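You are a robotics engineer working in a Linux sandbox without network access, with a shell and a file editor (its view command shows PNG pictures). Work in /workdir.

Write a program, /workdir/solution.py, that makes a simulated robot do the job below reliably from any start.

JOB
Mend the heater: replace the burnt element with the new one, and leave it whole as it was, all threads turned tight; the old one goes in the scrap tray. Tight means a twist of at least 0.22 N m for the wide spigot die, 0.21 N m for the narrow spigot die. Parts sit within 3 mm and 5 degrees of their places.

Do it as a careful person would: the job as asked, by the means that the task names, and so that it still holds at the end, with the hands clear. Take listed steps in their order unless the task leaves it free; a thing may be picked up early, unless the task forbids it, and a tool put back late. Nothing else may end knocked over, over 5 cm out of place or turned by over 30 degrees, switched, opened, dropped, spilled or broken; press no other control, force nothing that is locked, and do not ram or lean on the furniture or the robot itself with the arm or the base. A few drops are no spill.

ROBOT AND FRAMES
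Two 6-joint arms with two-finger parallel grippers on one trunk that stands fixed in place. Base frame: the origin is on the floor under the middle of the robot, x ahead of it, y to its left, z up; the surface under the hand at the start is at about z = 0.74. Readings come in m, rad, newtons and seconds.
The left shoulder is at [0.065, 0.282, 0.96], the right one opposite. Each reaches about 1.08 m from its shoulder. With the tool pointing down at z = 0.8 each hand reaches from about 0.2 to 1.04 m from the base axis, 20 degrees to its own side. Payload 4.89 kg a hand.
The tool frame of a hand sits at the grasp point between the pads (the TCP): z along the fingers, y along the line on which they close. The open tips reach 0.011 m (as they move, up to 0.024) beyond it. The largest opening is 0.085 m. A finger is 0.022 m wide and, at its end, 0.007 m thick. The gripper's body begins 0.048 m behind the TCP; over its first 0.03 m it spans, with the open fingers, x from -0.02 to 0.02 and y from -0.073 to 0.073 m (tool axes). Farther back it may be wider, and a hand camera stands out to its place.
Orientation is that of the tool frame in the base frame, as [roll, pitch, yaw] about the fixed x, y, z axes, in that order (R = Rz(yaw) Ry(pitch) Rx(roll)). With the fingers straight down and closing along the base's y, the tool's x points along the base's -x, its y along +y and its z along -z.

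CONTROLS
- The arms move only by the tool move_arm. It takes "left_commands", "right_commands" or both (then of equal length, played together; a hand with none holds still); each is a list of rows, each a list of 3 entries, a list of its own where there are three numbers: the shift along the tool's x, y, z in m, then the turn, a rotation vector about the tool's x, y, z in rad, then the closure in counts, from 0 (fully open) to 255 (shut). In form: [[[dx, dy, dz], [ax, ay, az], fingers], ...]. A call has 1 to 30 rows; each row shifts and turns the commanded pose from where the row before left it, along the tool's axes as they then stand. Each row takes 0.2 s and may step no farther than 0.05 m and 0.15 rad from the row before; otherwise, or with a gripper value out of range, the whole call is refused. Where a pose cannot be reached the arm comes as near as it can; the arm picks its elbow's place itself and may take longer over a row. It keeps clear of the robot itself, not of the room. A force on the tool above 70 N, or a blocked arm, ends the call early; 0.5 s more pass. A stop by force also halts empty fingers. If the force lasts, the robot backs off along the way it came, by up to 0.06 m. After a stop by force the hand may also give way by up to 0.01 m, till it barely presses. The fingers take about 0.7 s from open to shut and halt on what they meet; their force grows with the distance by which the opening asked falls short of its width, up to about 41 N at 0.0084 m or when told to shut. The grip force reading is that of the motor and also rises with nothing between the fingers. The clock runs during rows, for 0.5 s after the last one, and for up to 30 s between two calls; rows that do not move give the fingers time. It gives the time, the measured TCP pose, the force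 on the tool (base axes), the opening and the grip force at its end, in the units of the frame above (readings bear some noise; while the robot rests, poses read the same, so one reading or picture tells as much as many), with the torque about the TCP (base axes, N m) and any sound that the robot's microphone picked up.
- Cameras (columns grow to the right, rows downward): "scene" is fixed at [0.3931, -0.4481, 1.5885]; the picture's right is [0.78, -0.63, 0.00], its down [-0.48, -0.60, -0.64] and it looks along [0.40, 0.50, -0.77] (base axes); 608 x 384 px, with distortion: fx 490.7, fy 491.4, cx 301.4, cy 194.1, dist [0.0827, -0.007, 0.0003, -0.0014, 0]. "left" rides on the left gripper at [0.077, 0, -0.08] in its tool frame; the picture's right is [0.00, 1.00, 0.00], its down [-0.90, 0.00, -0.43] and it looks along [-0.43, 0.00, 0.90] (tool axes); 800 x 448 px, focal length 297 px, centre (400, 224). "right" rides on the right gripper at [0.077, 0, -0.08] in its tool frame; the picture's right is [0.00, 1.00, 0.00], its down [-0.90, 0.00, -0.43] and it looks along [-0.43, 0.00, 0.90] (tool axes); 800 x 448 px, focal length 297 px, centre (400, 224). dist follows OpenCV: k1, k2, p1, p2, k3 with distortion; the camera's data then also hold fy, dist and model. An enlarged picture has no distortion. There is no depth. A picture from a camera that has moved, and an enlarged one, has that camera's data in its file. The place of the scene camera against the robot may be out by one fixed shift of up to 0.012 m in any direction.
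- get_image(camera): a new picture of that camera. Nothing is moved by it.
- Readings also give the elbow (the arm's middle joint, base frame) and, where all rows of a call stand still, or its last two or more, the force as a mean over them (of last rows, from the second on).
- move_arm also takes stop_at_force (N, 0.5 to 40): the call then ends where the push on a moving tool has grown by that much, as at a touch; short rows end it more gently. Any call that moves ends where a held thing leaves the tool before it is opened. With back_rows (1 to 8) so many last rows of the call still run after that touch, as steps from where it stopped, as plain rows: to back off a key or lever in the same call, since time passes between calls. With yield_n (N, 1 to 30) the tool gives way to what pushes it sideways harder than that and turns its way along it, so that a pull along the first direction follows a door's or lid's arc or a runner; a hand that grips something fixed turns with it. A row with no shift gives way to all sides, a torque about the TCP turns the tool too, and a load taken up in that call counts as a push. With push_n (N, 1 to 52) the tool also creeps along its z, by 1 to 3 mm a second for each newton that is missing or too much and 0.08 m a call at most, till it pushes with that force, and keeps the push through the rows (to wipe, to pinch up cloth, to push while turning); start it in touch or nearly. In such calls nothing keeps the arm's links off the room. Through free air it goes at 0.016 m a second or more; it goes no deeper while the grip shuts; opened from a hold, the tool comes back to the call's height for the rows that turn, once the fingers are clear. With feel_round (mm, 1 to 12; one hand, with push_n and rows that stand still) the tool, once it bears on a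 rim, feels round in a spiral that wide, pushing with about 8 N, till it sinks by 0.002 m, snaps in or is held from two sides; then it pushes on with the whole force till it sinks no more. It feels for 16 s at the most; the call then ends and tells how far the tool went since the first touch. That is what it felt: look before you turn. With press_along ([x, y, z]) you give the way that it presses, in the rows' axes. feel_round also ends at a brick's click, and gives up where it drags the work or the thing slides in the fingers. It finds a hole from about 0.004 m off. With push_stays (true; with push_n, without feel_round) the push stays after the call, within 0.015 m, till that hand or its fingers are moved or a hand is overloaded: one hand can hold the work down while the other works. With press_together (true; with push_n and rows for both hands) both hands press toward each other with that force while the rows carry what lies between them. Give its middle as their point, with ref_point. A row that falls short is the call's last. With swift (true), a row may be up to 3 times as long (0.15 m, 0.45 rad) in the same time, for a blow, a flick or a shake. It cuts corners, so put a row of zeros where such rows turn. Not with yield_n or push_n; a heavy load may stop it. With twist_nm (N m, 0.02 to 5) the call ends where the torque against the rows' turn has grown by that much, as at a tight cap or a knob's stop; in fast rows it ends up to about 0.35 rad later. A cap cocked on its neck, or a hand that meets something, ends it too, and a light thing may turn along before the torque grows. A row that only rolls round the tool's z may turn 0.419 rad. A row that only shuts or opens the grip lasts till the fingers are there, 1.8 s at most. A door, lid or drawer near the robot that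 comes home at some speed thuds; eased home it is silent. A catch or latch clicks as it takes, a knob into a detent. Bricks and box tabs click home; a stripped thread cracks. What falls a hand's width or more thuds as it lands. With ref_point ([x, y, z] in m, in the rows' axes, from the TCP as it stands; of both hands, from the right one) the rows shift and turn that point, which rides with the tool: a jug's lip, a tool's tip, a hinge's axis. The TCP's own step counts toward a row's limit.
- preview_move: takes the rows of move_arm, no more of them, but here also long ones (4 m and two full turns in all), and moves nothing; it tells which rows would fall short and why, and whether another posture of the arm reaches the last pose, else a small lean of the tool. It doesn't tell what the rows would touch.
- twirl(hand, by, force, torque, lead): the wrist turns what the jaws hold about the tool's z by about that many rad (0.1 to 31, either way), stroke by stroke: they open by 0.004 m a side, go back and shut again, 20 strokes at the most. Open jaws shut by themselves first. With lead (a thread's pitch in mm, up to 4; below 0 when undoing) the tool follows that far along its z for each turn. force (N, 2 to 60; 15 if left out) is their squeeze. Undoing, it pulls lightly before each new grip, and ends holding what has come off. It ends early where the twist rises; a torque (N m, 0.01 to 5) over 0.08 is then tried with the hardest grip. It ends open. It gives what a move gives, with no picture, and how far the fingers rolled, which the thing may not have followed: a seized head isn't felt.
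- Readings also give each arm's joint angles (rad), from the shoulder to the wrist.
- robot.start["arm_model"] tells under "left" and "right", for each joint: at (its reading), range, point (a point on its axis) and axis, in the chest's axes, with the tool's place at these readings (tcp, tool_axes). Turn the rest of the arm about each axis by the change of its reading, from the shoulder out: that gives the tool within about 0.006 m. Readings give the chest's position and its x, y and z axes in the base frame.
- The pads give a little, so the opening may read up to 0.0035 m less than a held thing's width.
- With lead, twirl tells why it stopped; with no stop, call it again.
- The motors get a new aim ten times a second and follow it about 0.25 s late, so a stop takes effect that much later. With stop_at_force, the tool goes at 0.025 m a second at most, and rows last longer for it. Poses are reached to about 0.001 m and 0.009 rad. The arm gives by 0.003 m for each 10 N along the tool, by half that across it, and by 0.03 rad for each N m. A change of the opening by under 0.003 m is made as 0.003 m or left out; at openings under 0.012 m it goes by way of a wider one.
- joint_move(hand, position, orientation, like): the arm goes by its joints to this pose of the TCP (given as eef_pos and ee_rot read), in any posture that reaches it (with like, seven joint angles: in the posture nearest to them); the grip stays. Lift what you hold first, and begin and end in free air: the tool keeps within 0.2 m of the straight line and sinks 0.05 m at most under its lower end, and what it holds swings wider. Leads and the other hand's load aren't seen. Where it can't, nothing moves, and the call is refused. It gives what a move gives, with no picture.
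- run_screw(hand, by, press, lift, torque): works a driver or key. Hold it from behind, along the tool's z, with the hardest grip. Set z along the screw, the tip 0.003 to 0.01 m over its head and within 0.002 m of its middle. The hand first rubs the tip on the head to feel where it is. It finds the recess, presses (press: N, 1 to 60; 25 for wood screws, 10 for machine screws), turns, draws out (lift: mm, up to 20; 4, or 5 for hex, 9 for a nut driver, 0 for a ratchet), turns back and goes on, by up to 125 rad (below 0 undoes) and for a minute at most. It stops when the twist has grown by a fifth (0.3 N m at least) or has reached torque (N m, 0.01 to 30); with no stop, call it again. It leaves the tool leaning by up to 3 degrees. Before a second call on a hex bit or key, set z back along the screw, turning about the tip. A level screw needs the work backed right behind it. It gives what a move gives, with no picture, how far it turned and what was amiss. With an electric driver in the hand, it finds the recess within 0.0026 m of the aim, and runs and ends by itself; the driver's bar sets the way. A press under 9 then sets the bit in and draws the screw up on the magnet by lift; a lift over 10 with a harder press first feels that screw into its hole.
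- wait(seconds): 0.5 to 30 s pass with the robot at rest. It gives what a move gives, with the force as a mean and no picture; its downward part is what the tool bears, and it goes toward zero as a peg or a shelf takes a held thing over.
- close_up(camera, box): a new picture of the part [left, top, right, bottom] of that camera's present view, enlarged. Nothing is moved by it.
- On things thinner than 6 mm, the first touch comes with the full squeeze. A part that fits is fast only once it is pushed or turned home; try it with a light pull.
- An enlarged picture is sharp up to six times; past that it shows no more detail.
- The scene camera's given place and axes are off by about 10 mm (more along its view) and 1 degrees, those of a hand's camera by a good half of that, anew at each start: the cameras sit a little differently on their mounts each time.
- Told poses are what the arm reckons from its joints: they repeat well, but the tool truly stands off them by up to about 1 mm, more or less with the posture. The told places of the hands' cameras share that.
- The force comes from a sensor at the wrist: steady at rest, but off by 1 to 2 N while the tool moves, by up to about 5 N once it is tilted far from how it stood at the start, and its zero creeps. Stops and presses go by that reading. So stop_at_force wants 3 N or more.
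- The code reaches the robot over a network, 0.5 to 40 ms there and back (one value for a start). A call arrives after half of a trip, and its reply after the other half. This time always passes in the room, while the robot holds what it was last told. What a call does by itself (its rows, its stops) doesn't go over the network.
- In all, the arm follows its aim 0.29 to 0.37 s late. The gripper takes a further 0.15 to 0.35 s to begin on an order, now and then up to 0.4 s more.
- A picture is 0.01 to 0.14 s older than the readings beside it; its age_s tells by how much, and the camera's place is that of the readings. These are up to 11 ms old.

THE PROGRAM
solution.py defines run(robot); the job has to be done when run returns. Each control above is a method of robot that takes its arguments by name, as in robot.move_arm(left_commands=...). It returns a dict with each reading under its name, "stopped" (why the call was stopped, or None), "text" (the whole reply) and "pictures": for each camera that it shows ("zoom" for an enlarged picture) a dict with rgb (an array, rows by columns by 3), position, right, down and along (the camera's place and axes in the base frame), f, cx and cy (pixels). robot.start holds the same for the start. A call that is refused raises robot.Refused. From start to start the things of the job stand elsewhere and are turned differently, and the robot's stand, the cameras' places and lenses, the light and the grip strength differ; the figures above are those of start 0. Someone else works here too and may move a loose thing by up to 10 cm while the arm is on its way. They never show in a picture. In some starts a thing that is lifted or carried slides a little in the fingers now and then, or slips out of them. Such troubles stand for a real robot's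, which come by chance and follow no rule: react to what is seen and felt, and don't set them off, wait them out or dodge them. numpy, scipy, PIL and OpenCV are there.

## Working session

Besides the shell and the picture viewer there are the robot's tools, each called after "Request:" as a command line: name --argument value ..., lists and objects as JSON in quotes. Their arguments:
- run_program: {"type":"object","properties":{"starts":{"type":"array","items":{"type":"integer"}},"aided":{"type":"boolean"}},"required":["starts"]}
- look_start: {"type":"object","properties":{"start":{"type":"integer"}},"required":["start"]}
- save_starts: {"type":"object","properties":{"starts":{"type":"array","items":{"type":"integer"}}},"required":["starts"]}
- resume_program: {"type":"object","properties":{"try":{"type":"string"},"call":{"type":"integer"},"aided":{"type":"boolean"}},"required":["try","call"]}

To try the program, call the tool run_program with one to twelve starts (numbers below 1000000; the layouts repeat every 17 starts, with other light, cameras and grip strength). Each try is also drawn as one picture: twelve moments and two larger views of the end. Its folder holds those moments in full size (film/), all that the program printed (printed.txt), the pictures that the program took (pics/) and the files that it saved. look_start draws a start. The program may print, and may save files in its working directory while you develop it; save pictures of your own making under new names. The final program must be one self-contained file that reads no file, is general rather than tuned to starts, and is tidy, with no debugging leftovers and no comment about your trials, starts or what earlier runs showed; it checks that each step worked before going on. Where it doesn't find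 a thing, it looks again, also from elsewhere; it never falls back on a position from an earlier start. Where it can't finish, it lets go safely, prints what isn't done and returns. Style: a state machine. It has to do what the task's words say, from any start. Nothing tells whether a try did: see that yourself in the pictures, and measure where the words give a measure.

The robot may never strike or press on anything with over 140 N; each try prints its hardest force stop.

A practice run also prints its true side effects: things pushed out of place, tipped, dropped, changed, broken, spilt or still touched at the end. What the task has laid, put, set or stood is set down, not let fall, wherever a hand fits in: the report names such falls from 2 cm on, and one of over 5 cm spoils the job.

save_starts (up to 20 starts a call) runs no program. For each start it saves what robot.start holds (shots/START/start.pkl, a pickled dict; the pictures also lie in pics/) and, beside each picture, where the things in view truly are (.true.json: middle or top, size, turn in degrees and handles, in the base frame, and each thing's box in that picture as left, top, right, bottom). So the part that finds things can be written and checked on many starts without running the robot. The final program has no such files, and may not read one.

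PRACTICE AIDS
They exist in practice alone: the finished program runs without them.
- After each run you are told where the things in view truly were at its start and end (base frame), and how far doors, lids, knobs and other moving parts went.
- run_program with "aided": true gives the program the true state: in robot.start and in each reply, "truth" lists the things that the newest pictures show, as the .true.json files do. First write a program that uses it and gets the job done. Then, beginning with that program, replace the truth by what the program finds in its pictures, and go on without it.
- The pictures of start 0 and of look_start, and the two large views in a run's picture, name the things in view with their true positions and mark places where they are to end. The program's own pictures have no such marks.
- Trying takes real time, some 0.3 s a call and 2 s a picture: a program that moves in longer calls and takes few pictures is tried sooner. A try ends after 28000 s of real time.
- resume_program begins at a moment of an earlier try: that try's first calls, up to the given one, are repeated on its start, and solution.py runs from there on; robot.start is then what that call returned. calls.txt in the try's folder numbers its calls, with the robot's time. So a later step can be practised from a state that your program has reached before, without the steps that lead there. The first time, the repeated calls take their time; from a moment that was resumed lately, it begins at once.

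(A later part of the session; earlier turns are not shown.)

```bash
cd /workdir/dev && cat p4_arm.py
```

```text
# ---------------------------------------------------------------- an arm

def lean_and_yaw(T):
    """Splits a tool's orientation into its lean from straight down and its yaw before leaning."""
    lean = swing(-Z, T[:3, 2])
    return lean, heading(rot(lean, -1) @ T[:3, :3] @ DOWN)


def even_steps(count):
    """Fractions of a way, with a soft start and end, no step of which exceeds 1 / count."""
    speeds = np.ones(max(1, math.ceil(count))) if count <= 1 else np.r_[0.5, np.ones(math.ceil(count - 1)), 0.5]
    return np.cumsum(speeds) / speeds.sum()


class Arm:
    def __init__(self, robot, side):
        self.robot, self.side = robot, side
        start, model = robot.start, robot.start["arm_model"][side]
        chest = pose(start["chest position"], np.array(start["chest axes"]).T)
        self.home = np.array(model["at"])
        self.limits = np.array(model["range"])
        self.pivots = apply(chest, model["point"])
        self.axes = np.array(model["axis"]) @ chest[:3, :3].T
        self.home_tool = chest @ pose(model["tcp"], np.array(model["tool_axes"]).T)
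        self.wrist_sense = np.sign(self.axes[-1] @ self.home_tool[:3, 2])
        self.rest = pose((0.52, math.copysign(0.36, self.pivots[0, 1]), 1.03), DOWN)
        self.read(start)
        self.closure = 0
        self.first_picture = start["pictures"][side]
        self.mount = inverse(self.tool) @ camera_pose(self.first_picture)
        self.mount_error = np.eye(4)
        self.heater_level = None
        self.held = None
        self.grip = None

    def read(self, reply):
        def get(name):
            return np.array(reply[f"{self.side}_{name}"], float)

        self.tool = pose(get("eef_pos"), Rotation.from_euler("xyz", get("ee_rot")).as_matrix())
        self.force, self.torque = get("contact_force"), get("ft_torque")
        self.gap, self.wrist = float(get("finger_gap")), get("joint angles")[-1]
        self.text = reply["text"]

    @property
    def position(self):
        return self.tool[:3, 3]

    @property
    def has_lost_part(self):
        return self.held is not None and self.gap < self.held.width / 2

    # -- reach

    def joints_for(self, goal):
        """The joint angles for a tool pose, or None where it is out of comfortable reach."""
        q = self.home.copy()
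        for _ in range(40):
            T, lines = np.eye(4), []
            for pivot, axis, angle in zip(self.pivots, self.axes, q - self.home):
                lines.append(np.r_[apply(T, pivot), T[:3, :3] @ axis])
                T = T @ turned(np.eye(4), rot(axis, angle), pivot)
            T, lines = T @ self.home_tool, np.array(lines)
            miss = np.r_[goal[:3, 3] - T[:3, 3], rotvec(goal[:3, :3] @ T[:3, :3].T)]
            if np.linalg.norm(miss) < 1e-4:
                q[-1] = wrap(q[-1])
                spare = np.minimum(q - self.limits[:, 0], self.limits[:, 1] - q)
                return q if (spare[self.axes.any(1)] > 0.11).all() else None
            J = np.c_[np.cross(lines[:, 3:], T[:3, 3] - lines[:, :3]), lines[:, 3:]].T
            step = J.T @ np.linalg.solve(J @ J.T + 1e-5 * np.eye(6), miss)
            q += step / max(1.0, np.abs(step[:-1]).max() / 0.4)
        return None

    def reaches(self, *goals):
        return all(self.joints_for(goal) is not None for goal in goals)

    def way_to(self, start, goal, wrist, wrist_then):
        """The poses between two poses as a function of the fraction, and the angle turned."""
        (lean, yaw), (lean_then, yaw_then) = lean_and_yaw(start), lean_and_yaw(goal)
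        by_wrist = -self.wrist_sense * (wrist_then - wrist)
        turn = by_wrist + wrap(yaw_then - yaw - by_wrist)

        def between(s):
            R = rot(lean + s * (lean_then - lean), 1) @ rot(Z, yaw + s * turn) @ DOWN
            return pose(start[:3, 3] + s * (goal[:3, 3] - start[:3, 3]), R)

        return between, abs(turn) + np.linalg.norm(lean_then - lean)

    def path_through(self, stops):
        """Poses a row apart from the tool's pose through the stops, or None if one is out of reach."""
        step, turn_step = (0.025, 0.12) if self.held else (0.045, 0.145)
        path, wrist = [self.tool], self.wrist
        for stop in stops:
            joints = self.joints_for(stop)
            if joints is None:
                return None
            between, angle = self.way_to(path[-1], stop, wrist, joints[-1])
            count = max(np.linalg.norm(stop[:3, 3] - path[-1][:3, 3]) / step, angle / turn_step)
            if count > 0.01:
                path += [between(s) for s in even_steps(count)]
            wrist = joints[-1]
        return path

    def body(self, gap=None):
        return hand_shape(round((self.gap if gap is None else gap) / MM))

    def outline(self):
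        """Points of the hand and of what it holds, in the tool frame."""
        points = self.body().points[::2]
        if self.held:
            points = np.vstack([points, apply(self.grip, self.held.outline)])
        return points

    # -- moves

    def send(self, steps, **options):
        """Plays rows, given as 6-vectors. Returns whether the robot ended them early."""
        rows = [[[float(v) for v in s[:3]], [float(v) for v in s[3:]], self.closure] for s in steps]
        for first in range(0, len(rows), 30):
            reply = self.robot.move_arm(**{f"{self.side}_commands": rows[first:first + 30]}, **options)
            self.read(reply)
            if self.has_lost_part:
                raise Trouble(f"the {self.held.name} has slipped out of the fingers")
            if reply["stopped"]:
                return True
        return False

    def wait(self):
        self.read(self.robot.wait(seconds=1))

    def follow(self, path):
        if self.send([offset(a, b) for a, b in zip(path, path[1:])] + [np.zeros(6)]):
            raise Trouble(f"the {self.side} hand was stopped on its way")
        if np.linalg.norm(self.position - path[-1][:3, 3]) > 0.012:
            raise Trouble(f"the {self.side} hand has not arrived")

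    def line_to(self, goal, step):
        """Rows for a short straight way."""
        miss = offset(self.tool, goal)
        count = max(np.linalg.norm(miss[:3]) / step, np.linalg.norm(miss[3:]) / (4 * step))
        path = [self.tool] + [self.tool @ nudge(miss * s) for s in even_steps(count)]
        return [offset(a, b) for a, b in zip(path, path[1:])]

    def settle(self, goal):
        """Brings the tool exactly to a pose close by."""
        for _ in range(3):
            miss = offset(self.tool, goal)
            if np.linalg.norm(miss[:3]) < 0.25 * MM and np.linalg.norm(miss[3:]) < 0.003:
                return
            self.send(self.line_to(goal, 0.012))

    def shift(self, vector, step=0.012, **options):
        count = math.ceil(np.linalg.norm(vector) / step)
        return self.send([np.r_[self.tool[:3, :3].T @ vector / count, 0, 0, 0]] * count, **options)

    def lower(self, height, slowly):
        """Lowers the tool to a height, the last stretch slowly. Returns whether it met something."""
        drop = self.position[2] - height
        slowly = min(slowly, drop)
        steps = []
        for way, step in ((drop - slowly, 4.5 * MM), (slowly, 1.2 * MM)):
            count = max(0, math.ceil(way / step))
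            steps += [np.r_[-self.tool[2, :3] * way / count, 0, 0, 0] for _ in range(count)]
        return self.send(steps, stop_at_force=4)

    def bear_down(self, force, zero, until=None):
        """Presses down step by step till the force is reached or the named sound is heard."""
        for _ in range(14):
            missing = force - (self.force[2] - zero)
            if missing < 1.5:
                break
            self.shift(-Z * min(missing * 0.45 * MM, 4 * MM), step=2 * MM)
            if until and until in self.text:
                return True
        return until is None and self.force[2] - zero > force - 3

    def feel_round(self):
        """Lets a part that bears on a rim feel round for its hole and sink in."""
        down = [float(v) for v in -self.tool[2, :3]]
        self.send([np.zeros(6)] * 3, push_n=8, feel_round=3, press_along=down)

    def room_to_roll(self, direction):
        """How far the wrist can still roll about the tool's z in this direction."""
        return self.limits[-1, 1] - 0.1 - direction * self.wrist_sense * self.wrist

    def roll(self, angle, pitch=0.0, step=0.41, **options):
        count = max(1, math.ceil(abs(angle) / step))
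        return self.send([np.array([0, 0, pitch / (2 * math.pi), 0, 0, 1]) * angle / count] * count, **options)

    def set_gap(self, gap):
        closure = round(float(np.interp(gap, GAPS, CLOSURES)))
        if closure != self.closure:
            self.closure = closure
            self.send([np.zeros(6)])

    def let_go(self):
        self.held = None
        self.set_gap(self.gap + 0.011)

    # -- pictures

    def picture(self, points=None):
        """A view of the hand's camera; with points, enlarged to show just them."""
        if points is None:
            picture = self.robot.get_image(camera=self.side)["pictures"][self.side]
        else:
            picture = self.robot.close_up(camera=self.side, box=self.frame_for(points))["pictures"]["zoom"]
        return self.view_of(picture)

    def view_of(self, picture):
        return View(picture, self.mount_error, self.body().solids_at(self.tool)[:6])

    def frame_for(self, points):
        plain = self.first_picture
        size = np.array(plain["rgb"].shape[1::-1], float)
        local = apply(inverse(self.tool @ self.mount @ self.mount_error), points)
        pixels = local[:, :2] / np.maximum(local[:, 2:], 0.02) * plain["f"] + (plain["cx"], plain["cy"])
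        low, high = np.clip(pixels.min(0), 0, size), np.clip(pixels.max(0), 0, size)
        frame = size * np.clip(((high - low + 36) / size).max(), 0.25, 1.0)
        corner = np.clip((low + high - frame) / 2, 0, size - frame)
        return [round(v) for v in (*corner, *(corner + frame))]
```

```bash
cd /workdir/dev && cat p5_bench.py
```

```text
# ---------------------------------------------------------------- the things on the bench

TABLE_LEVEL = 0.74
BOARD_THICKNESS = 10 * MM
FIXTURE_HEIGHT = 30 * MM
BOARD = np.array([(-368, -175), (372, 155)]) * MM
STUD_TOP = 34 * MM
TRAY_FLOOR = 4 * MM
CARRY_HEIGHT = 35 * MM
FINGER_PLAY = 13 * MM

ANY_YAW = (-math.pi, math.pi)

# How far a pose may be from its guess: x, y, z in m and the turns about them in rad.
LEVEL = (6e-3, 6e-3, 0.7e-3, 2e-3, 2e-3, 0.1)
ROUGH = (8e-3, 8e-3, 5e-3, 0.015, 0.015, 0.1)
ASKEW = (6e-3, 6e-3, 6e-3, 0.1, 0.1, 0.1)
IN_FIXTURE = (2e-3, 2e-3, 1e-5, 1e-4, 1e-4, 0.02)
ON_SEAT = (1e-3, 1e-3, 3e-3, 0.01, 0.02, 0.02)
IN_GRIP = (0.5e-3, 0.5e-3, 0.3e-3, 4e-3, 4e-3, 0.01)
SLID = (4e-3, 1e-3, 4e-3, 0.02, 0.1, 0.03)
MOUNT = (6e-3, 6e-3, 6e-3, 0.012, 0.012, 0.012)

GOOD_FIT = 0.42


def is_orange(r, g, b):
    return r > 1.08 * g and g > 1.3 * b


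def is_red(r, g, b):
    return r > 1.45 * np.maximum(g, b) + 6


def is_dark(r, g, b):
    return max(r, g, b) < 130


def is_brown(r, g, b):
    return r > 1.3 * b and b < 130


def is_pale(r, g, b):
    return min(r, g, b) > 90 and r < 1.5 * b


def is_plain(r, g, b):
    return r < 1.6 * b


def patch(x, y, z):
    """Nine points of a level face that spans these half lengths, at this height, in mm."""
    return np.array([(i * x, j * y, z) for i in (-1, 0, 1) for j in (-1, 0, 1)]) * MM


class Thing:
    """Something that can be found by its shape and by the colour of a patch on it."""

    def __init__(self, name, shape, face, colour_test, yaws=ANY_YAW):
        self.name, self.shape, self.face, self.colour_test, self.yaws = name, shape, face, colour_test, yaws
        self.pose = self.lost_at = None
        self.by_colour = colour_test is is_red

    def looks_right(self, view, T):
        colour = view.colour(apply(T, self.face))
        self.colour = colour  #DEV
        return colour is None or self.colour_test(*colour)

    def lose(self):
        self.pose, self.lost_at = None, self.corners().mean(0)

    def corners(self):
        return apply(self.pose, self.shape.corners)


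class Part(Thing):
    """A part of the heater.

    It is gripped across its y at grip_x, where it has the given width, with the fingertips
    tip_level above its underside. Lengths are given in mm.
    """

    def __init__(self, name, shape, face, colour_test, side, seat, width, tip_level, grip_x=0, stands_proud=0,
                 yaws=ANY_YAW):
        super().__init__(name, shape, face, colour_test, yaws)
        self.side = side
        self.seat = pose(np.array(seat) * MM)
        self.width, self.tip_level, self.grip_x = width * MM, tip_level * MM, grip_x * MM
        self.stands_proud = stands_proud * MM
        self.outline = np.vstack([shape.corners, shape.points[::4]])
        self.threaded = yaws == (0, 0)
        self.mounted = self.fastened = True
        self.finished = False

    def grasps(self):
        """Tool poses for holding it, in its own frame, the best first."""
        leans = (0,) if self.threaded else (0, 10, -10, 20, -20)
        yaws = (0, 45, -45, 90, -90, 135, -135, 180) if self.threaded else (0, 180) if self.name == "heat shield" else (180, 0)
        for lean, yaw in np.radians(list(itertools.product(leans, yaws))):
            R = rot(Z, yaw) @ rot(Y, lean) @ DOWN
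            tip = np.array([self.grip_x, 0, self.tip_level + 11 * MM * abs(math.sin(lean))])
            yield pose(tip - R[:, 2] * tip_reach(self.width), R)


class Bench:
    """What is known of the things and where they are."""

    def __init__(self, arms):
        self.arms = arms
        self.wide = Part("wide die", die_shape(19.55), patch(9, 9, 30), is_orange, "left",
                         seat=(0, 0, 24), width=40, tip_level=12, stands_proud=5, yaws=(0, 0))
        self.narrow = Part("narrow die", die_shape(14.55), patch(6, 6, 30), is_dark, "left",
                           seat=(STUD_PITCH, 0, 24), width=30, tip_level=12, stands_proud=5, yaws=(0, 0))
        self.shield = Part("heat shield", shield_shape(), patch(10, 15, 22), is_plain, "right",
                           seat=(-67.8, 0, 7.2), width=56, tip_level=8.5, stands_proud=1.5)
        self.plate = Part("flat plate", plate_shape(), patch(30, 12, 10) + X * 0.01, is_plain, "left",
                          seat=(0, 0, 14), width=48.4, tip_level=2, grip_x=20)
        self.burnt, self.new = (
            Part(name, element_shape(), patch(4, 12, 22), test, "right", seat=(-68, 0, 6), width=40, tip_level=10)
            for name, test in (("burnt element", is_brown), ("new element", is_pale)))
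        self.new.mounted = False
        self.stack = [self.new, self.plate, self.shield, self.wide, self.narrow]
        self.parts = [self.burnt] + self.stack
        self.tray = Thing("scrap tray", tray_shape(), patch(85, 30, 4), is_red, (0, math.pi))
        self.leaflet = Thing("leaflet", leaflet_shape(), patch(0, 200, 5), is_plain)
        self.heater = Thing("heater", None, patch(9, 9, 54), is_orange)
        self.grooved = grooved_shape()
        self.no_go = []
        self.fixture = Shape().prism(box(-112, 80, -38, 38), -30, 9)
        self.update_heater()

    def update_heater(self, T=None):
        """Brings the heater's shape, and the poses of the parts on it, up to date."""
        heater = self.heater
        heater.pose = heater.pose if T is None else T
        heater.shape = Shape().join(self.grooved, np.eye(4))
        for part in self.parts:
            if part.mounted:
                heater.shape.join(part.shape, part.seat)
                part.pose = None if heater.pose is None else self.seat_of(part)

    def seat_of(self, part):
        T = self.heater.pose @ part.seat
        return pose(T[:3, 3]) if part.threaded else T

    @property
    def mat_level(self):
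        return self.heater.pose[2, 3] - FIXTURE_HEIGHT

    def rise_from(self, T):
        """How far a part must rise from this pose to be carried."""
        level = self.mat_level + CARRY_HEIGHT
        if T[2, 3] > self.heater.pose[2, 3]:
            level = self.heater.pose[2, 3] + STUD_TOP + 6 * MM
        return max(level - T[2, 3], 0.012)

    def solids(self, but=()):
        """The solids of all things whose places are known, apart from those named and those held."""
        held = [arm.held for arm in self.arms]
        solids = [s for thing in self.parts + [self.tray, self.leaflet]
                  if thing.pose is not None and thing not in but and thing not in held
                  for s in thing.shape.solids_at(thing.pose)]
        if self.heater.pose is not None and self.heater not in but:
            solids += self.grooved.solids_at(self.heater.pose) + self.fixture.solids_at(self.heater.pose)
        return solids

    # -- measuring

    def view_for(self, view, thing):
        """The view made ready for measuring one thing: the others may hide parts of it."""
        view = view.reduced_to(thing.colour_test) if thing.by_colour else copy.copy(view)
        but = [thing, self.heater] + [p for p in self.parts if p.mounted and thing is self.heater]
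        view.blinds = view.hand + self.solids(but)
        for arm in self.arms:
            if arm.held not in (None, thing):
                view.blinds += arm.held.shape.solids_at(arm.tool @ arm.grip)
        return view

    def fit(self, view, thing, *tries, reach=4 * MM):
        """Fits a thing from (guess, spread) pairs; a later pair wins only if it fits clearly better."""
        view, best = self.view_for(view, thing), None
        for guess, spread in tries:
            fit = thorough_fit(thing.shape, guess, [view], spread, reach)
            note_fit(view, thing, guess, spread, fit)  #DEV
            if best is None or fit.quality > best.quality + 0.08:
                best = fit
            if best.quality > 0.8:
                break
        best.good = best.quality > GOOD_FIT and best.share > 0.3 and thing.looks_right(view, best.pose)
        return best

    def fit_lying(self, view, thing, guess, level):
        """Fits a thing that lies either flat at this level or askew."""
        flat = flat_pose(*guess[:2, 3], level, heading(guess))
        return self.fit(view, thing, (flat, LEVEL), (guess, ASKEW), reach=5 * MM)

    def spot(self, view, thing, centre, radius, spread=None):
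        """The best fit of a thing anywhere within a radius of the centre, or None."""
        view, fits = self.view_for(view, thing), []
        guesses = [T for T in search(view, thing.shape, np.array(centre), radius, thing.yaws)
                   if view.colour(apply(T, thing.face)) is not None and thing.looks_right(view, T)]
        for T in guesses[:5]:
            fit = self.fit(view, thing, (T, spread), reach=5 * MM) if spread else self.fit_lying(view, thing, T, centre[2])
            if fit.good and fit.share > 0.45:
                fits.append(fit)
                if fit.quality > 0.65:
                    break
        return max(fits, key=lambda fit: fit.quality, default=None)

    # -- planning

    def obstacles_for(self, arm):
        other = next(a for a in self.arms if a is not arm)
        return self.solids() + other.body().solids_at(other.tool)

    def travel(self, arm, goal):
        """Moves the tool to a pose by a short way that keeps well clear of everything."""
        solids, outline = self.obstacles_for(arm), arm.outline()

        def room(T):
            return clearance(apply(T, outline), solids)

        least = min(4 * MM, room(arm.tool), room(goal)) - 1 * MM
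        best, best_cost = None, math.inf
        for length, stops in sorted(routes(arm.tool, goal), key=lambda route: route[0]):
            path = arm.path_through(stops) if length < best_cost else None
            if path is None:
                continue
            poses = [a @ nudge(offset(a, b) * s) for a, b in zip(path, path[1:]) for s in (1 / 3, 2 / 3, 1)]
            rooms = np.array([room(T) for T in poses] + [1.0])
            cost = length + 2.0 * np.maximum(0.016 - rooms, 0).sum()
            if rooms.min() > least and cost < best_cost:
                best, best_cost = path, cost
        if best is None:
            raise Trouble(f"the {arm.side} hand has no clear way")
        arm.follow(best)

    def vantage(self, arm, T, target):
        """The pose, or one drawn back towards the arm's shoulder, that is clear and within reach."""
        back = unit((arm.pivots[0] - target) * (1, 1, 0))
        solids, outline = self.obstacles_for(arm), arm.outline()
        for shift, lean in ((0, 0), (20, 0), (40, 0), (40, 10), (40, 20), (40, 30), (40, 40)):
            drawn = moved(turned(T, rot(np.cross(Z, back), math.radians(lean)), target), back * shift * MM)
            if clearance(apply(drawn, outline), solids) > 0.012 and arm.reaches(drawn):
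                return drawn
        return None

    def can_work(self, arm, part, place, grasp):
        """Whether the open hand fits round the part at this place, and can rise from there."""
        tool, rise = place @ grasp, self.rise_from(place)
        solids = self.solids(but=[part])
        points = apply(tool, arm.body(part.width + FINGER_PLAY).points)
        tall = self.solids(but=self.parts + [self.tray, self.heater])
        return (clearance(points, solids) > 0.5 * MM and clearance(points, tall) > 0.012
                and arm.reaches(tool, moved(tool, Z * rise)))

    def free_spots(self, part):
        """Poses for the part on the bare mat, the handiest first."""
        solids = self.solids(but=[part]) + self.no_go
        yaws = (0,) if part.threaded else heading(part.pose) + np.radians((0, 90, -90))
        spots = []
        for x, y in itertools.product(np.arange(-0.30, 0.27, 0.015), np.arange(-0.12, 0.135, 0.015)):
            place = apply(self.heater.pose, (x, y, -FIXTURE_HEIGHT))
            for k, yaw in enumerate(yaws):
                cost = np.linalg.norm(place - part.pose[:3, 3]) + 0.3 * place[0] + 0.1 * k
                spots.append((cost, flat_pose(*place, yaw)))
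        for _, T in sorted(spots, key=lambda spot: spot[0]):
            points = apply(T, part.outline)
            on_board = apply(inverse(self.heater.pose), points)[:, :2]
            if ((on_board > BOARD[0] + 0.02) & (on_board < BOARD[1] - 0.02)).all() and clearance(points, solids) > 0.035:
                yield T

    def avoid(self, part, place):
        """Keeps off a place on the mat from now on."""
        self.no_go += part.shape.solids_at(place)

    def tray_spots(self):
        tray = self.tray.pose
        for yaw in (0, math.pi):
            yield flat_pose(*tray[:3, 3] + Z * TRAY_FLOOR, heading(tray) + yaw) @ pose(-X * 0.072)


def slides_in_fingers():
    """Ways in which a part may have slid and swung between the pads, in the tool frame."""
    for pitch, x, z in itertools.product((0, 0.15, -0.15, 0.3, -0.3), (0, 7, -7), (0, 7)):
        yield moved(turned(np.eye(4), rot(Y, pitch), Z * 0.015), np.array([x, 0, z]) * MM)


def routes(start, goal):
    """Ways from pose to pose, as their lengths and stops: straight, or up, across and down."""
    top = max(start[2, 3], goal[2, 3])
    ways = [[goal]]
    for rise in (0, 0.012, 0.025, 0.045, 0.075, 0.12):
        up, over = (moved(T, Z * (top + rise - T[2, 3])) for T in (start, goal))
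        near_up, near_over = moved(up, -X * 0.1), moved(over, -X * 0.1)
        ways += [[up, over, goal], [up, goal], [over, goal], [up, near_up, near_over, over, goal]]
    for stops in ways:
        places = np.array([T[:3, 3] for T in [start] + stops])
        yield np.linalg.norm(np.diff(places, axis=0), axis=1).sum(), stops
```

```bash
cd /workdir/dev && sed -n 1,300p p6_job.py
```

```text
# ---------------------------------------------------------------- the job

THREAD_PITCH = 1.25 * MM
THREAD_TURNS = 4
TIGHT_TWIST = 0.33
PAD_GIVE = 0.6 * MM
HOLD_DOWN_FORCE = 38
CLIP_FORCE = 52
CLEAR_HEIGHT = TABLE_LEVEL + 0.13
MOST_TROUBLES = 6

State = enum.Enum("State", "SURVEY CALIBRATE TAKE_STOCK CHOOSE PLAN SIGHT AIM TAKE UNSCREW UNCLIP LIFT "
                           "SET_DOWN SEAT SCREW TIGHTEN CLIP VERIFY CHECK RECOVER GIVE_UP END")
Goal = enum.Enum("Goal", "MAT TRAY HEATER")


class Job:
    """The state machine. Each state is a method that returns the next state or raises Trouble.

    One part at a time is taken to a goal: the mat, the scrap tray or its seat on the heater.
    """

    def __init__(self, robot):
        self.left, self.right = self.arms = [Arm(robot, "left"), Arm(robot, "right")]
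        self.bench = Bench(self.arms)
        self.arm = self.right
        self.part = self.goal = self.grasp = self.place = None
        self.sighted = False
        self.troubles = 0
        self.zero = self.zero_twist = 0.0

    def run(self, state=State.SURVEY):
        while state is not State.END:
            note_state(self, state)  #DEV
            try:
                state = getattr(self, state.name.lower())()
            except (Trouble, self.arm.robot.Refused) as trouble:
                print(f"{state.name}: {trouble}")
                self.troubles += 1
                state = State.RECOVER if self.troubles < MOST_TROUBLES else State.GIVE_UP

    # -- helpers

    def other(self, arm):
        return self.left if arm is self.right else self.right

    def send_to_rest(self, arm):
        if np.linalg.norm(arm.position - arm.rest[:3, 3]) > 0.03:
            self.bench.travel(arm, arm.rest)

    def go(self, arm, goal):
        self.send_to_rest(self.other(arm))
        self.bench.travel(arm, goal)

    def look_from(self, arm, tool, target, points=None):
        """Takes a picture from this tool pose or, if that cannot be had, from one drawn back."""
        self.send_to_rest(self.other(arm))
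        tool = self.bench.vantage(arm, tool, target)
        if tool is None:
            raise Trouble(f"the {arm.side} hand cannot get a view")
        self.bench.travel(arm, tool)
        return arm.picture(points)

    def measure_heater(self, arm, view):
        bench = self.bench
        guess = flat_pose(*bench.heater.pose[:2, 3], arm.heater_level, heading(bench.heater.pose))
        fit = bench.fit(view, bench.heater, (guess, IN_FIXTURE), reach=3 * MM)
        if fit.quality < GOOD_FIT:
            fit = bench.spot(view, bench.heater, guess[:3, 3], 0.03, IN_FIXTURE)
        if fit is None:
            raise Trouble("the heater does not look as it should")
        bench.update_heater(fit.pose)

    def hunt(self, thing):
        """Looks for a loose thing, first near where it was lost, then all over the bench."""
        bench, near = self.bench, thing.lost_at
        spots = [] if near is None else [(near, 0), (near, 90), (near, -90)]
        for yaw in (0, 90):
            spots += [(apply(bench.heater.pose, (x, y, 0)), yaw) for x, y in (
                (-0.25, -0.03), (-0.25, -0.17), (0, 0.1), (0.25, -0.03), (-0.25, 0.14), (0.25, 0.14), (0, -0.12))]
        for spot, yaw in spots:
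            spot = np.array([*spot[:2], bench.mat_level])
            arm = min(self.arms, key=lambda a: np.linalg.norm(a.pivots[0] - spot) - 0.1 * (a is self.arm))
            try:
                view = self.look_from(arm, pose(spot + Z * 0.19, rot(Z, math.radians(yaw)) @ DOWN), spot)
            except Trouble:
                continue
            fit = bench.spot(view, thing, spot, 0.22)
            if fit:
                thing.pose = fit.pose
                return
        raise Trouble(f"the {thing.name} is not to be found")

    # -- getting to know the bench

    def survey(self):
        bench = self.bench
        level = TABLE_LEVEL + BOARD_THICKNESS + FIXTURE_HEIGHT
        for arm, view in self.overviews():
            fit = bench.spot(view, bench.heater, (0.75, 0, level), 0.4, ROUGH)
            if fit is None:
                continue
            centre = fit.pose[:3, 3]
            over = pose((centre[0] - 0.08, centre[1], 1.06), DOWN)
            view = self.look_from(self.right, over, centre, apply(fit.pose, bench.heater.shape.corners * 1.3))
            fit = bench.spot(view, bench.heater, (*centre[:2], level), 0.04, ROUGH)
            if fit:
                bench.update_heater(flat_pose(*fit.pose[:2, 3], level, heading(fit.pose)))
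                self.find_leaflet()
                return State.CALIBRATE
        raise Trouble("the heater is not to be found")

    def overviews(self):
        for arm in self.arms[::-1]:
            yield arm, arm.picture()
        for arm, x, y in ((self.right, 0.65, -0.1), (self.left, 0.72, 0.15), (self.right, 0.5, 0), (self.right, 0.7, -0.3)):
            self.go(arm, pose((x, y, 1.08), rot(Y, -0.2) @ DOWN))
            yield arm, arm.picture()

    def find_leaflet(self):
        """The leaflet stands behind the board, where the hands must keep off it."""
        bench, arm = self.bench, self.right
        leaflet = bench.leaflet
        back = heading(bench.heater.pose) - math.pi / 2
        leaflet.yaws = (back - 0.14, back + 0.14)
        foot = apply(bench.heater.pose, (0, BOARD[0, 1] - 0.015, -FIXTURE_HEIGHT - BOARD_THICKNESS))
        arm.set_gap(0)
        for aside in (-0.04, 0.04, -0.12):
            eye = np.array([foot[0] - 0.24, foot[1] + aside, 1.05])
            self.go(arm, pose(eye, rot(Y, -0.55) @ DOWN))
            fit = bench.spot(arm.picture(), leaflet, foot, 0.1, ROUGH)
            if fit:
                leaflet.pose = flat_pose(*fit.pose[:2, 3], foot[2], heading(fit.pose))
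                return
        leaflet.pose = flat_pose(*foot, back)

    def calibrate(self):
        """Finds how each hand's camera really sits, from views of the heater and a touch on it."""
        for arm in self.arms[::-1]:
            if arm.heater_level is None:
                self.calibrate_arm(arm)
        return State.TAKE_STOCK

    def calibrate_arm(self, arm):
        bench, heater = self.bench, self.bench.heater
        arm.set_gap(0.085)
        views, sightings = [], []
        for along, yaw, height in ((0, 90, 95), (-0.045, 0, 140), (0.045, 0, 95), (0, 0, 52), (0, -90, 75)):
            target = apply(heater.pose, (along, 0, 0.03))
            tool = pose(target + Z * height * MM, rot(Z, math.radians(yaw)) @ DOWN)
            view = self.look_from(arm, tool, target, heater.corners())
            fit = bench.spot(view, heater, heater.pose[:3, 3], 0.03, ROUGH)
            if fit:
                views.append(bench.view_for(view, heater))
                sightings.append(view.project(apply(fit.pose, heater.shape.corners)))
        if len(views) < 3:
            raise Trouble(f"the {arm.side} camera does not make out the heater")
        T, _ = reconcile(heater, views, sightings)
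        bench.update_heater(T)
        level = self.feel_heater_level(arm)
        bench.update_heater(moved(T, Z * (level - T[2, 3])))
        T, mount_error = reconcile(heater, views, sightings)
        for view in views:
            view.camera = view.told @ mount_error
        fit = Fit(heater.shape, T, views, IN_FIXTURE, 2 * MM, MOUNT)
        note_calibration(arm, views, heater, fit)  #DEV
        if fit.quality < GOOD_FIT:
            raise Trouble(f"the views of the {arm.side} camera disagree")
        arm.mount_error, arm.heater_level = fit.mount_error, level
        bench.update_heater(fit.pose)

    def feel_heater_level(self, arm):
        part = self.bench.shield if arm is self.right else self.bench.narrow
        expected = self.fingertips_on(arm, part)
        arm.bear_down(7, self.touch(arm, expected))
        level = self.bench.heater.pose[2, 3] + arm.position[2] - expected[2, 3] + PAD_GIVE
        arm.shift(Z * 0.02)
        return level

    def fingertips_on(self, arm, part):
        """The tool pose that puts the shut fingertips on the middle of a part's top."""
        top = apply(part.pose, Z * part.shape.corners[:, 2].max())
        return pose(top + Z * tip_reach(0), DOWN)

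    def touch(self, arm, tool):
        """Comes down with shut fingers till they bear near this pose. Returns the force's zero."""
        if arm.closure < CLOSURES[0]:
            arm.shift(Z * max(tool[2, 3] + 0.014 - arm.position[2], 1e-4))
            arm.set_gap(0)
        self.bench.travel(arm, moved(tool, Z * 0.014))
        arm.settle(moved(tool, Z * 0.014))
        zero = arm.force[2]
        if not arm.lower(tool[2, 3] - 0.012, 0.024):
            raise Trouble(f"the {arm.side} hand has felt nothing")
        return zero

    def take_stock(self):
        for thing in [self.bench.tray] + self.bench.parts:
            if thing.pose is None:
                self.hunt(thing)
        return State.CHOOSE

    # -- choosing a move

    def choose(self):
        bench = self.bench
        to_do = [part for part in bench.parts if not part.finished]
        in_the_way = [part for part in to_do if part.mounted]
        if not to_do:
            return State.CHECK
        self.part = in_the_way[-1] if in_the_way else to_do[0]
        self.goal = Goal.TRAY if self.part is bench.burnt else Goal.MAT if in_the_way else Goal.HEATER
        self.sighted = False
        return State.PLAN

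    def places(self):
        if self.goal is Goal.HEATER:
            return [self.bench.seat_of(self.part)]
        if self.goal is Goal.TRAY:
            return list(self.bench.tray_spots())
        return list(itertools.islice(self.bench.free_spots(self.part), 12))

    def plan(self):
        """Chooses a hand, a grasp and a place that all go together."""
        bench, part = self.bench, self.part
        places = self.places()
        for arm in sorted(self.arms, key=lambda a: a.side != part.side):
            for grasp in part.grasps():
                if not bench.can_work(arm, part, part.pose, grasp):
                    continue
                for place in places:
                    if bench.can_work(arm, part, place, grasp):
                        self.sighted &= arm is self.arm
                        self.arm, self.grasp, self.place = arm, grasp, place
                        return State.AIM if self.sighted or self.goal is Goal.MAT else State.SIGHT
        raise Trouble(f"no hand can take the {part.name} to the {self.goal.name.lower()}")

    def sight(self):
        """Looks at the place with the hand still empty, from where it will let the part down."""
        bench, arm = self.bench, self.arm
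        target = self.place[:3, 3]
        arm.set_gap(0.085)
        if self.goal is Goal.HEATER:
            tool = moved(self.place @ self.grasp, Z * (bench.rise_from(self.place) + 0.02))
            self.measure_heater(arm, self.look_from(arm, tool, target, bench.heater.corners()))
        else:
            target = bench.tray.pose[:3, 3]
            view = self.look_from(arm, pose(target + Z * 0.15, DOWN), target)
            fit = bench.spot(view, bench.tray, target, 0.14)
            if fit:
                bench.tray.pose = fit.pose
            else:
                bench.tray.lose()
                return State.TAKE_STOCK
        self.sighted = True
        return State.PLAN

    # -- taking a part

    def aim(self):
        bench, arm, part = self.bench, self.arm, self.part
        arm.set_gap(part.width + FINGER_PLAY)
        tool, target = moved(part.pose @ self.grasp, Z * 0.05), part.pose[:3, 3]
        if part.mounted:
            self.measure_heater(arm, self.look_from(arm, tool, target, bench.heater.corners()))
            return State.TAKE
        view = self.look_from(arm, tool, target, part.corners())
        fit = bench.fit_lying(view, part, part.pose, bench.mat_level)
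        if not fit.good:
            part.lose()
            return State.TAKE_STOCK
        part.pose = fit.pose
        return State.TAKE if bench.can_work(arm, part, part.pose, self.grasp) else State.PLAN

    def take(self):
        bench, arm, part = self.bench, self.arm, self.part
        tool = part.pose @ self.grasp
        over = moved(tool, Z * (part.shape.corners[:, 2].max() - part.tip_level + 0.008))
        bench.travel(arm, over)
        arm.settle(over)
        if arm.lower(tool[2, 3], 0.004) and arm.position[2] > tool[2, 3] + 3 * MM:
            raise Trouble(f"the fingers have met something above the {part.name}")
        arm.settle(tool)
        self.grip_at(0)
        if abs(arm.gap - part.width) > 4 * MM:
            raise Trouble(f"the fingers have not got the {part.name}")
        if not part.mounted:
            fit = bench.fit_lying(arm.picture(part.corners()), part, part.pose, bench.mat_level)
            if not fit.good or np.linalg.norm(offset(part.pose, fit.pose)[:3]) > 5 * MM:
                raise Trouble(f"the {part.name} does not sit right in the fingers")
            part.pose = fit.pose
        arm.grip = inverse(arm.tool) @ part.pose
        if part.mounted and part.threaded:
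            return State.UNSCREW
        return State.UNCLIP if part.mounted and part is bench.shield else State.LIFT

    def stroke_back(self, direction, axis, gap, room=2 * math.pi):
        """Opens, winds the wrist back to make room for a stroke in this direction, and grips again."""
```

```bash
cd /workdir/dev && sed -n 300,600p p6_job.py
```

```text
        """Opens, winds the wrist back to make room for a stroke in this direction, and grips again."""
        arm = self.arm
        arm.set_gap(self.part.width + 0.01)
        back = min(arm.room_to_roll(-direction), room - arm.room_to_roll(direction))
        if back > 0:
            arm.roll(-direction * back)
        arm.settle(pose((*axis[:2], arm.position[2]), rot(Z, lean_and_yaw(arm.tool)[1]) @ DOWN))
        self.grip_at(gap)

    def grip_at(self, gap):
        """Notes what the wrist's sensor reads with free fingers, then closes them."""
        self.zero, self.zero_twist = self.arm.force[2], self.arm.torque[2]
        self.arm.set_gap(gap)

    def comes_free(self):
        """Tries a light pull; if more than the part's own weight hangs on, gives way again."""
        arm = self.arm
        arm.shift(Z * 3.5 * MM, step=1.5 * MM)
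        if self.zero - arm.force[2] < 3.6:
            return True
        arm.shift(-Z * 3.5 * MM, step=1.5 * MM)
        return False

    def unscrew(self):
        arm, part = self.arm, self.part
        turns = 0
        for _ in range(9):
            stroke = arm.room_to_roll(-1)
            if arm.roll(-stroke, THREAD_PITCH):
                raise Trouble(f"the {part.name} does not turn")
            turns += stroke / (2 * math.pi)
            if (turns > THREAD_TURNS + 0.1 or not part.fastened) and self.comes_free():
                return State.LIFT
            self.stroke_back(-1, part.pose[:3, 3], 0)
        raise Trouble(f"the {part.name} does not come off its thread")

    def unclip(self):
        """One hand holds the heater down beside the shield while the other pulls the shield off."""
        bench, arm, helper = self.bench, self.arm, self.other(self.arm)
        slant = bench.heater.pose[:3, :3] @ rot(Y, math.radians(35)) @ rot(Z, math.pi) @ DOWN
        edge = apply(bench.heater.pose, (-0.014, 0, 0.024))
        hold = pose(edge - slant @ (0.011, 0, tip_reach(0)), slant)
        helper.bear_down(HOLD_DOWN_FORCE, self.touch(helper, hold))
        for _ in range(16):
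            arm.shift(Z * 2 * MM, step=1 * MM)
            note('pull', arm.position, arm.force, arm.gap, arm.text)  #DEV
            risen = arm.position[2] - (self.part.pose @ self.grasp)[2, 3]
            if risen > 7 * MM and self.zero - arm.force[2] < 3:
                break
        else:
            raise Trouble("the heat shield does not come off")
        helper.shift(Z * 0.04, step=8 * MM)
        self.send_to_rest(helper)
        return State.LIFT

    def lift(self):
        bench, arm, part = self.bench, self.arm, self.part
        if not self.comes_free():
            raise Trouble(f"the {part.name} is stuck")
        arm.held, part.mounted, part.fastened = part, False, False
        bench.update_heater()
        arm.shift(Z * max(bench.rise_from(part.pose) - (arm.tool @ arm.grip)[2, 3] + part.pose[2, 3], 1e-3), step=8 * MM)
        return State.SEAT if self.goal is Goal.HEATER else State.SET_DOWN

    # -- putting a part

    def carry_over(self, place):
        """Brings the part over a place, and sees how it sits in the fingers by now."""
        bench, arm, part = self.bench, self.arm, self.part
        over = moved(place, Z * bench.rise_from(place))
        bench.travel(arm, over @ inverse(arm.grip))
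        guess = arm.tool @ arm.grip
        view = arm.picture(apply(guess, part.shape.corners))
        fit = bench.fit(view, part, (guess, IN_GRIP), (guess, SLID), reach=3 * MM)
        if fit.quality < 0.55:
            slides = [(arm.tool @ slide @ arm.grip, SLID) for slide in slides_in_fingers()]
            fit = bench.fit(view, part, (guess, IN_GRIP), *slides)
        if fit.good:
            arm.grip = inverse(arm.tool) @ fit.pose
            if part.threaded:
                arm.grip = arm.grip @ pose(rotation=rot(Z, heading(guess) - heading(fit.pose)))
            arm.settle(over @ inverse(arm.grip))
        return fit.good

    def let_go(self, place):
        arm = self.arm
        self.part.pose = place
        arm.let_go()
        arm.shift(Z * (self.part.shape.corners[:, 2].max() - self.part.tip_level + 0.01))

    def find_place(self):
        """Chooses anew where to put the part that is in the hand; failing the goal, on the mat."""
        arm = self.arm
        self.part.pose, self.grasp = arm.tool @ arm.grip, inverse(arm.grip)
        for self.goal in (self.goal, Goal.MAT):
            for self.place in self.places():
                if self.bench.can_work(arm, self.part, self.place, self.grasp):
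                    return State.SET_DOWN
        return State.GIVE_UP

    def set_down(self):
        bench, arm, part = self.bench, self.arm, self.part
        seen = self.carry_over(self.place)
        if self.goal is Goal.TRAY:
            was = bench.tray.pose
            fit = bench.spot(arm.picture(), bench.tray, was[:3, 3], 0.14)
            if fit is None:
                bench.tray.lose()
                raise Trouble("the scrap tray has gone")
            bench.tray.pose = fit.pose
            if np.linalg.norm(offset(was, fit.pose)[:2]) > 5 * MM or abs(math.sin(offset(was, fit.pose)[5])) > 0.05:
                return self.find_place()
        height = (self.place @ inverse(arm.grip))[2, 3]
        if not arm.lower(height - 0.012, 0.018):
            raise Trouble(f"the {part.name} has met no ground")
        if seen and arm.position[2] > height + 5 * MM:
            bench.avoid(part, self.place)
            raise Trouble(f"something lies under the {part.name}")
        self.let_go(arm.tool @ arm.grip)
        return State.VERIFY

    def seat(self):
        bench, arm, part = self.bench, self.arm, self.part
        place = bench.seat_of(part)
        if not self.carry_over(place):
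            raise Trouble(f"the {part.name} cannot be made out in the fingers")
        if part.threaded and np.linalg.norm(apply(arm.grip, [(0, 0, 0), (0, 0, 0.03)])[:, :2], axis=1).max() > 1.5 * MM:
            raise Trouble(f"the {part.name} has shifted in the fingers")
        height = (place @ inverse(arm.grip))[2, 3] + part.stands_proud
        arm.lower(height - 3 * MM, 0.03)
        note('seat', (arm.position[2] - height) / MM, arm.force, arm.text)  #DEV
        if arm.position[2] > height + 1.2 * MM:
            arm.feel_round()
            note('felt', (arm.position[2] - height) / MM, arm.position, arm.force, arm.text)  #DEV
        if arm.position[2] > height + 1.2 * MM:
            raise Trouble(f"the {part.name} does not go onto its seat")
        arm.held, part.mounted = None, True
        bench.update_heater()
        if part.threaded:
            return State.SCREW
        self.let_go(place)
        return State.CLIP if part is bench.shield else State.VERIFY

    def screw(self):
        """Runs the die down its thread, the last half turn slowly, till it begins to bear."""
        arm, part = self.arm, self.part
        arm.shift(-Z * 1 * MM)
        axis, angle, brisk = arm.position.copy(), 0.0, (THREAD_TURNS - 0.5) * 2 * math.pi
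        while angle < brisk + 4 * math.pi:
            if arm.room_to_roll(1) < 0.3:
                self.stroke_back(1, axis, part.width - 2.5 * MM)
            wrist = arm.wrist
            if angle < brisk - 0.2:
                stopped = arm.roll(min(arm.room_to_roll(1), brisk - angle), THREAD_PITCH, twist_nm=0.15)
            else:
                stopped = arm.roll(min(arm.room_to_roll(1), 1.8), THREAD_PITCH, step=0.06, twist_nm=0.1)
            angle += abs(arm.wrist - wrist)
            note('screw', angle, arm.position, arm.force, arm.torque, arm.wrist, arm.text)  #DEV
            if stopped or abs(arm.torque[2] - self.zero_twist) > 0.12:
                part.fastened = True
                return State.TIGHTEN
        raise Trouble(f"the {part.name} does not take its thread")

    def tighten(self):
        """Grips the die anew, hard, and turns it by small steps till the twist is ample."""
        arm, part = self.arm, self.part
        for _ in range(4):
            self.stroke_back(1, arm.position.copy(), 0, room=1.2)
            for _ in range(40):
                twist = arm.torque[2] - self.zero_twist
                note('tighten', arm.wrist, twist, arm.text)  #DEV
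                if twist > TIGHT_TWIST:
                    self.let_go(part.pose)
                    return State.VERIFY
                arm.roll(0.028 if twist < 0.24 else 0.014)
        raise Trouble(f"the {part.name} does not get tight")

    def clip(self):
        arm = self.arm
        tool = self.fingertips_on(arm, self.part)
        tool[:3, :3] = rot(Z, lean_and_yaw(arm.tool)[1]) @ DOWN
        snapped = arm.bear_down(CLIP_FORCE, self.touch(arm, tool), until="snap")
        note('clip', snapped, arm.position, arm.force, arm.text)  #DEV
        arm.shift(Z * 0.04, step=8 * MM)
        if not snapped:
            raise Trouble("the heat shield has not snapped home")
        self.part.fastened = True
        return State.VERIFY

    def verify(self):
        bench, arm, part = self.bench, self.arm, self.part
        if arm.gap < part.width:
            arm.set_gap(part.width + FINGER_PLAY)
        grasp = self.grasp if not part.threaded else inverse(part.pose) @ pose((part.pose @ self.grasp)[:3, 3], arm.tool[:3, :3])
        view = self.look_from(arm, moved(part.pose @ grasp, Z * 0.05), part.pose[:3, 3], part.corners())
        if self.goal is Goal.HEATER:
            fit = bench.fit(view, part, (part.pose, ON_SEAT))
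            miss = offset(part.pose, fit.pose)
            if not fit.good or np.linalg.norm(miss[:3]) > 2.5 * MM or np.linalg.norm(miss[3:]) > 0.035:
                raise Trouble(f"the {part.name} does not sit on its seat")
        else:
            fit = bench.fit_lying(view, part, part.pose, self.place[2, 3])
            if not fit.good:
                part.lose()
                return State.TAKE_STOCK
            part.pose = fit.pose
        part.finished = self.goal is not Goal.MAT
        return State.TAKE_STOCK

    # -- ending

    def check(self):
        """A last look at the heater and into the tray."""
        bench, arm = self.bench, self.right
        arm.set_gap(0.085)
        target = apply(bench.heater.pose, (0, 0, 0.03))
        self.measure_heater(arm, self.look_from(arm, pose(target + Z * 0.095, DOWN), target, bench.heater.corners()))
        for arm in self.arms:
            self.send_to_rest(arm)
        print("The heater is mended.")
        return State.END

    def recover(self):
        """Frees the hands, and has anything that is no longer sure looked for anew."""
        bench, part = self.bench, self.part
        for arm in sorted(self.arms, key=lambda a: a is self.arm):
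            arm.wait()
            if arm.has_lost_part:
                part.pose, arm.held = arm.tool @ arm.grip, None
                part.lose()
            if arm.held:
                arm.shift(Z * bench.rise_from(arm.tool @ arm.grip), step=8 * MM)
                self.goal = Goal.MAT
                return self.find_place()
            if arm.position[2] < CLEAR_HEIGHT:
                if arm.gap > 0.01:
                    arm.let_go()
                arm.shift(Z * (CLEAR_HEIGHT - arm.position[2]))
        return State.SURVEY if bench.heater.pose is None else State.CALIBRATE

    def give_up(self):
        for arm in self.arms:
            try:
                if arm.held:
                    arm.lower(TABLE_LEVEL, 0.1)
                    arm.let_go()
                    arm.shift(Z * 0.06)
                self.send_to_rest(arm)
            except (Trouble, arm.robot.Refused) as trouble:
                print(trouble)
        print("Not done:", ", ".join(part.name for part in self.bench.parts if not part.finished) or "the last check")
        return State.END


def reconcile(thing, views, sightings):
    """The thing's pose at its known level, and the camera's mount error, that explain the sightings."""
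    spread = np.array((0.02, 0.02, 1e-5, 1e-5, 1e-5, 0.1) + MOUNT)

    def misses(x):
        corners = apply(thing.pose @ nudge(x[:6] * spread[:6]), thing.shape.corners)
        mount_error = nudge(x[6:] * spread[6:])
        return np.concatenate([(view.project(corners, view.told @ mount_error) - seen).ravel() / 10
                               for view, seen in zip(views, sightings)] + [x])

    x = least_squares(misses, np.zeros(12)).x * spread
    return thing.pose @ nudge(x[:6]), nudge(x[6:])


def run(robot):
    Job(robot).run()
```

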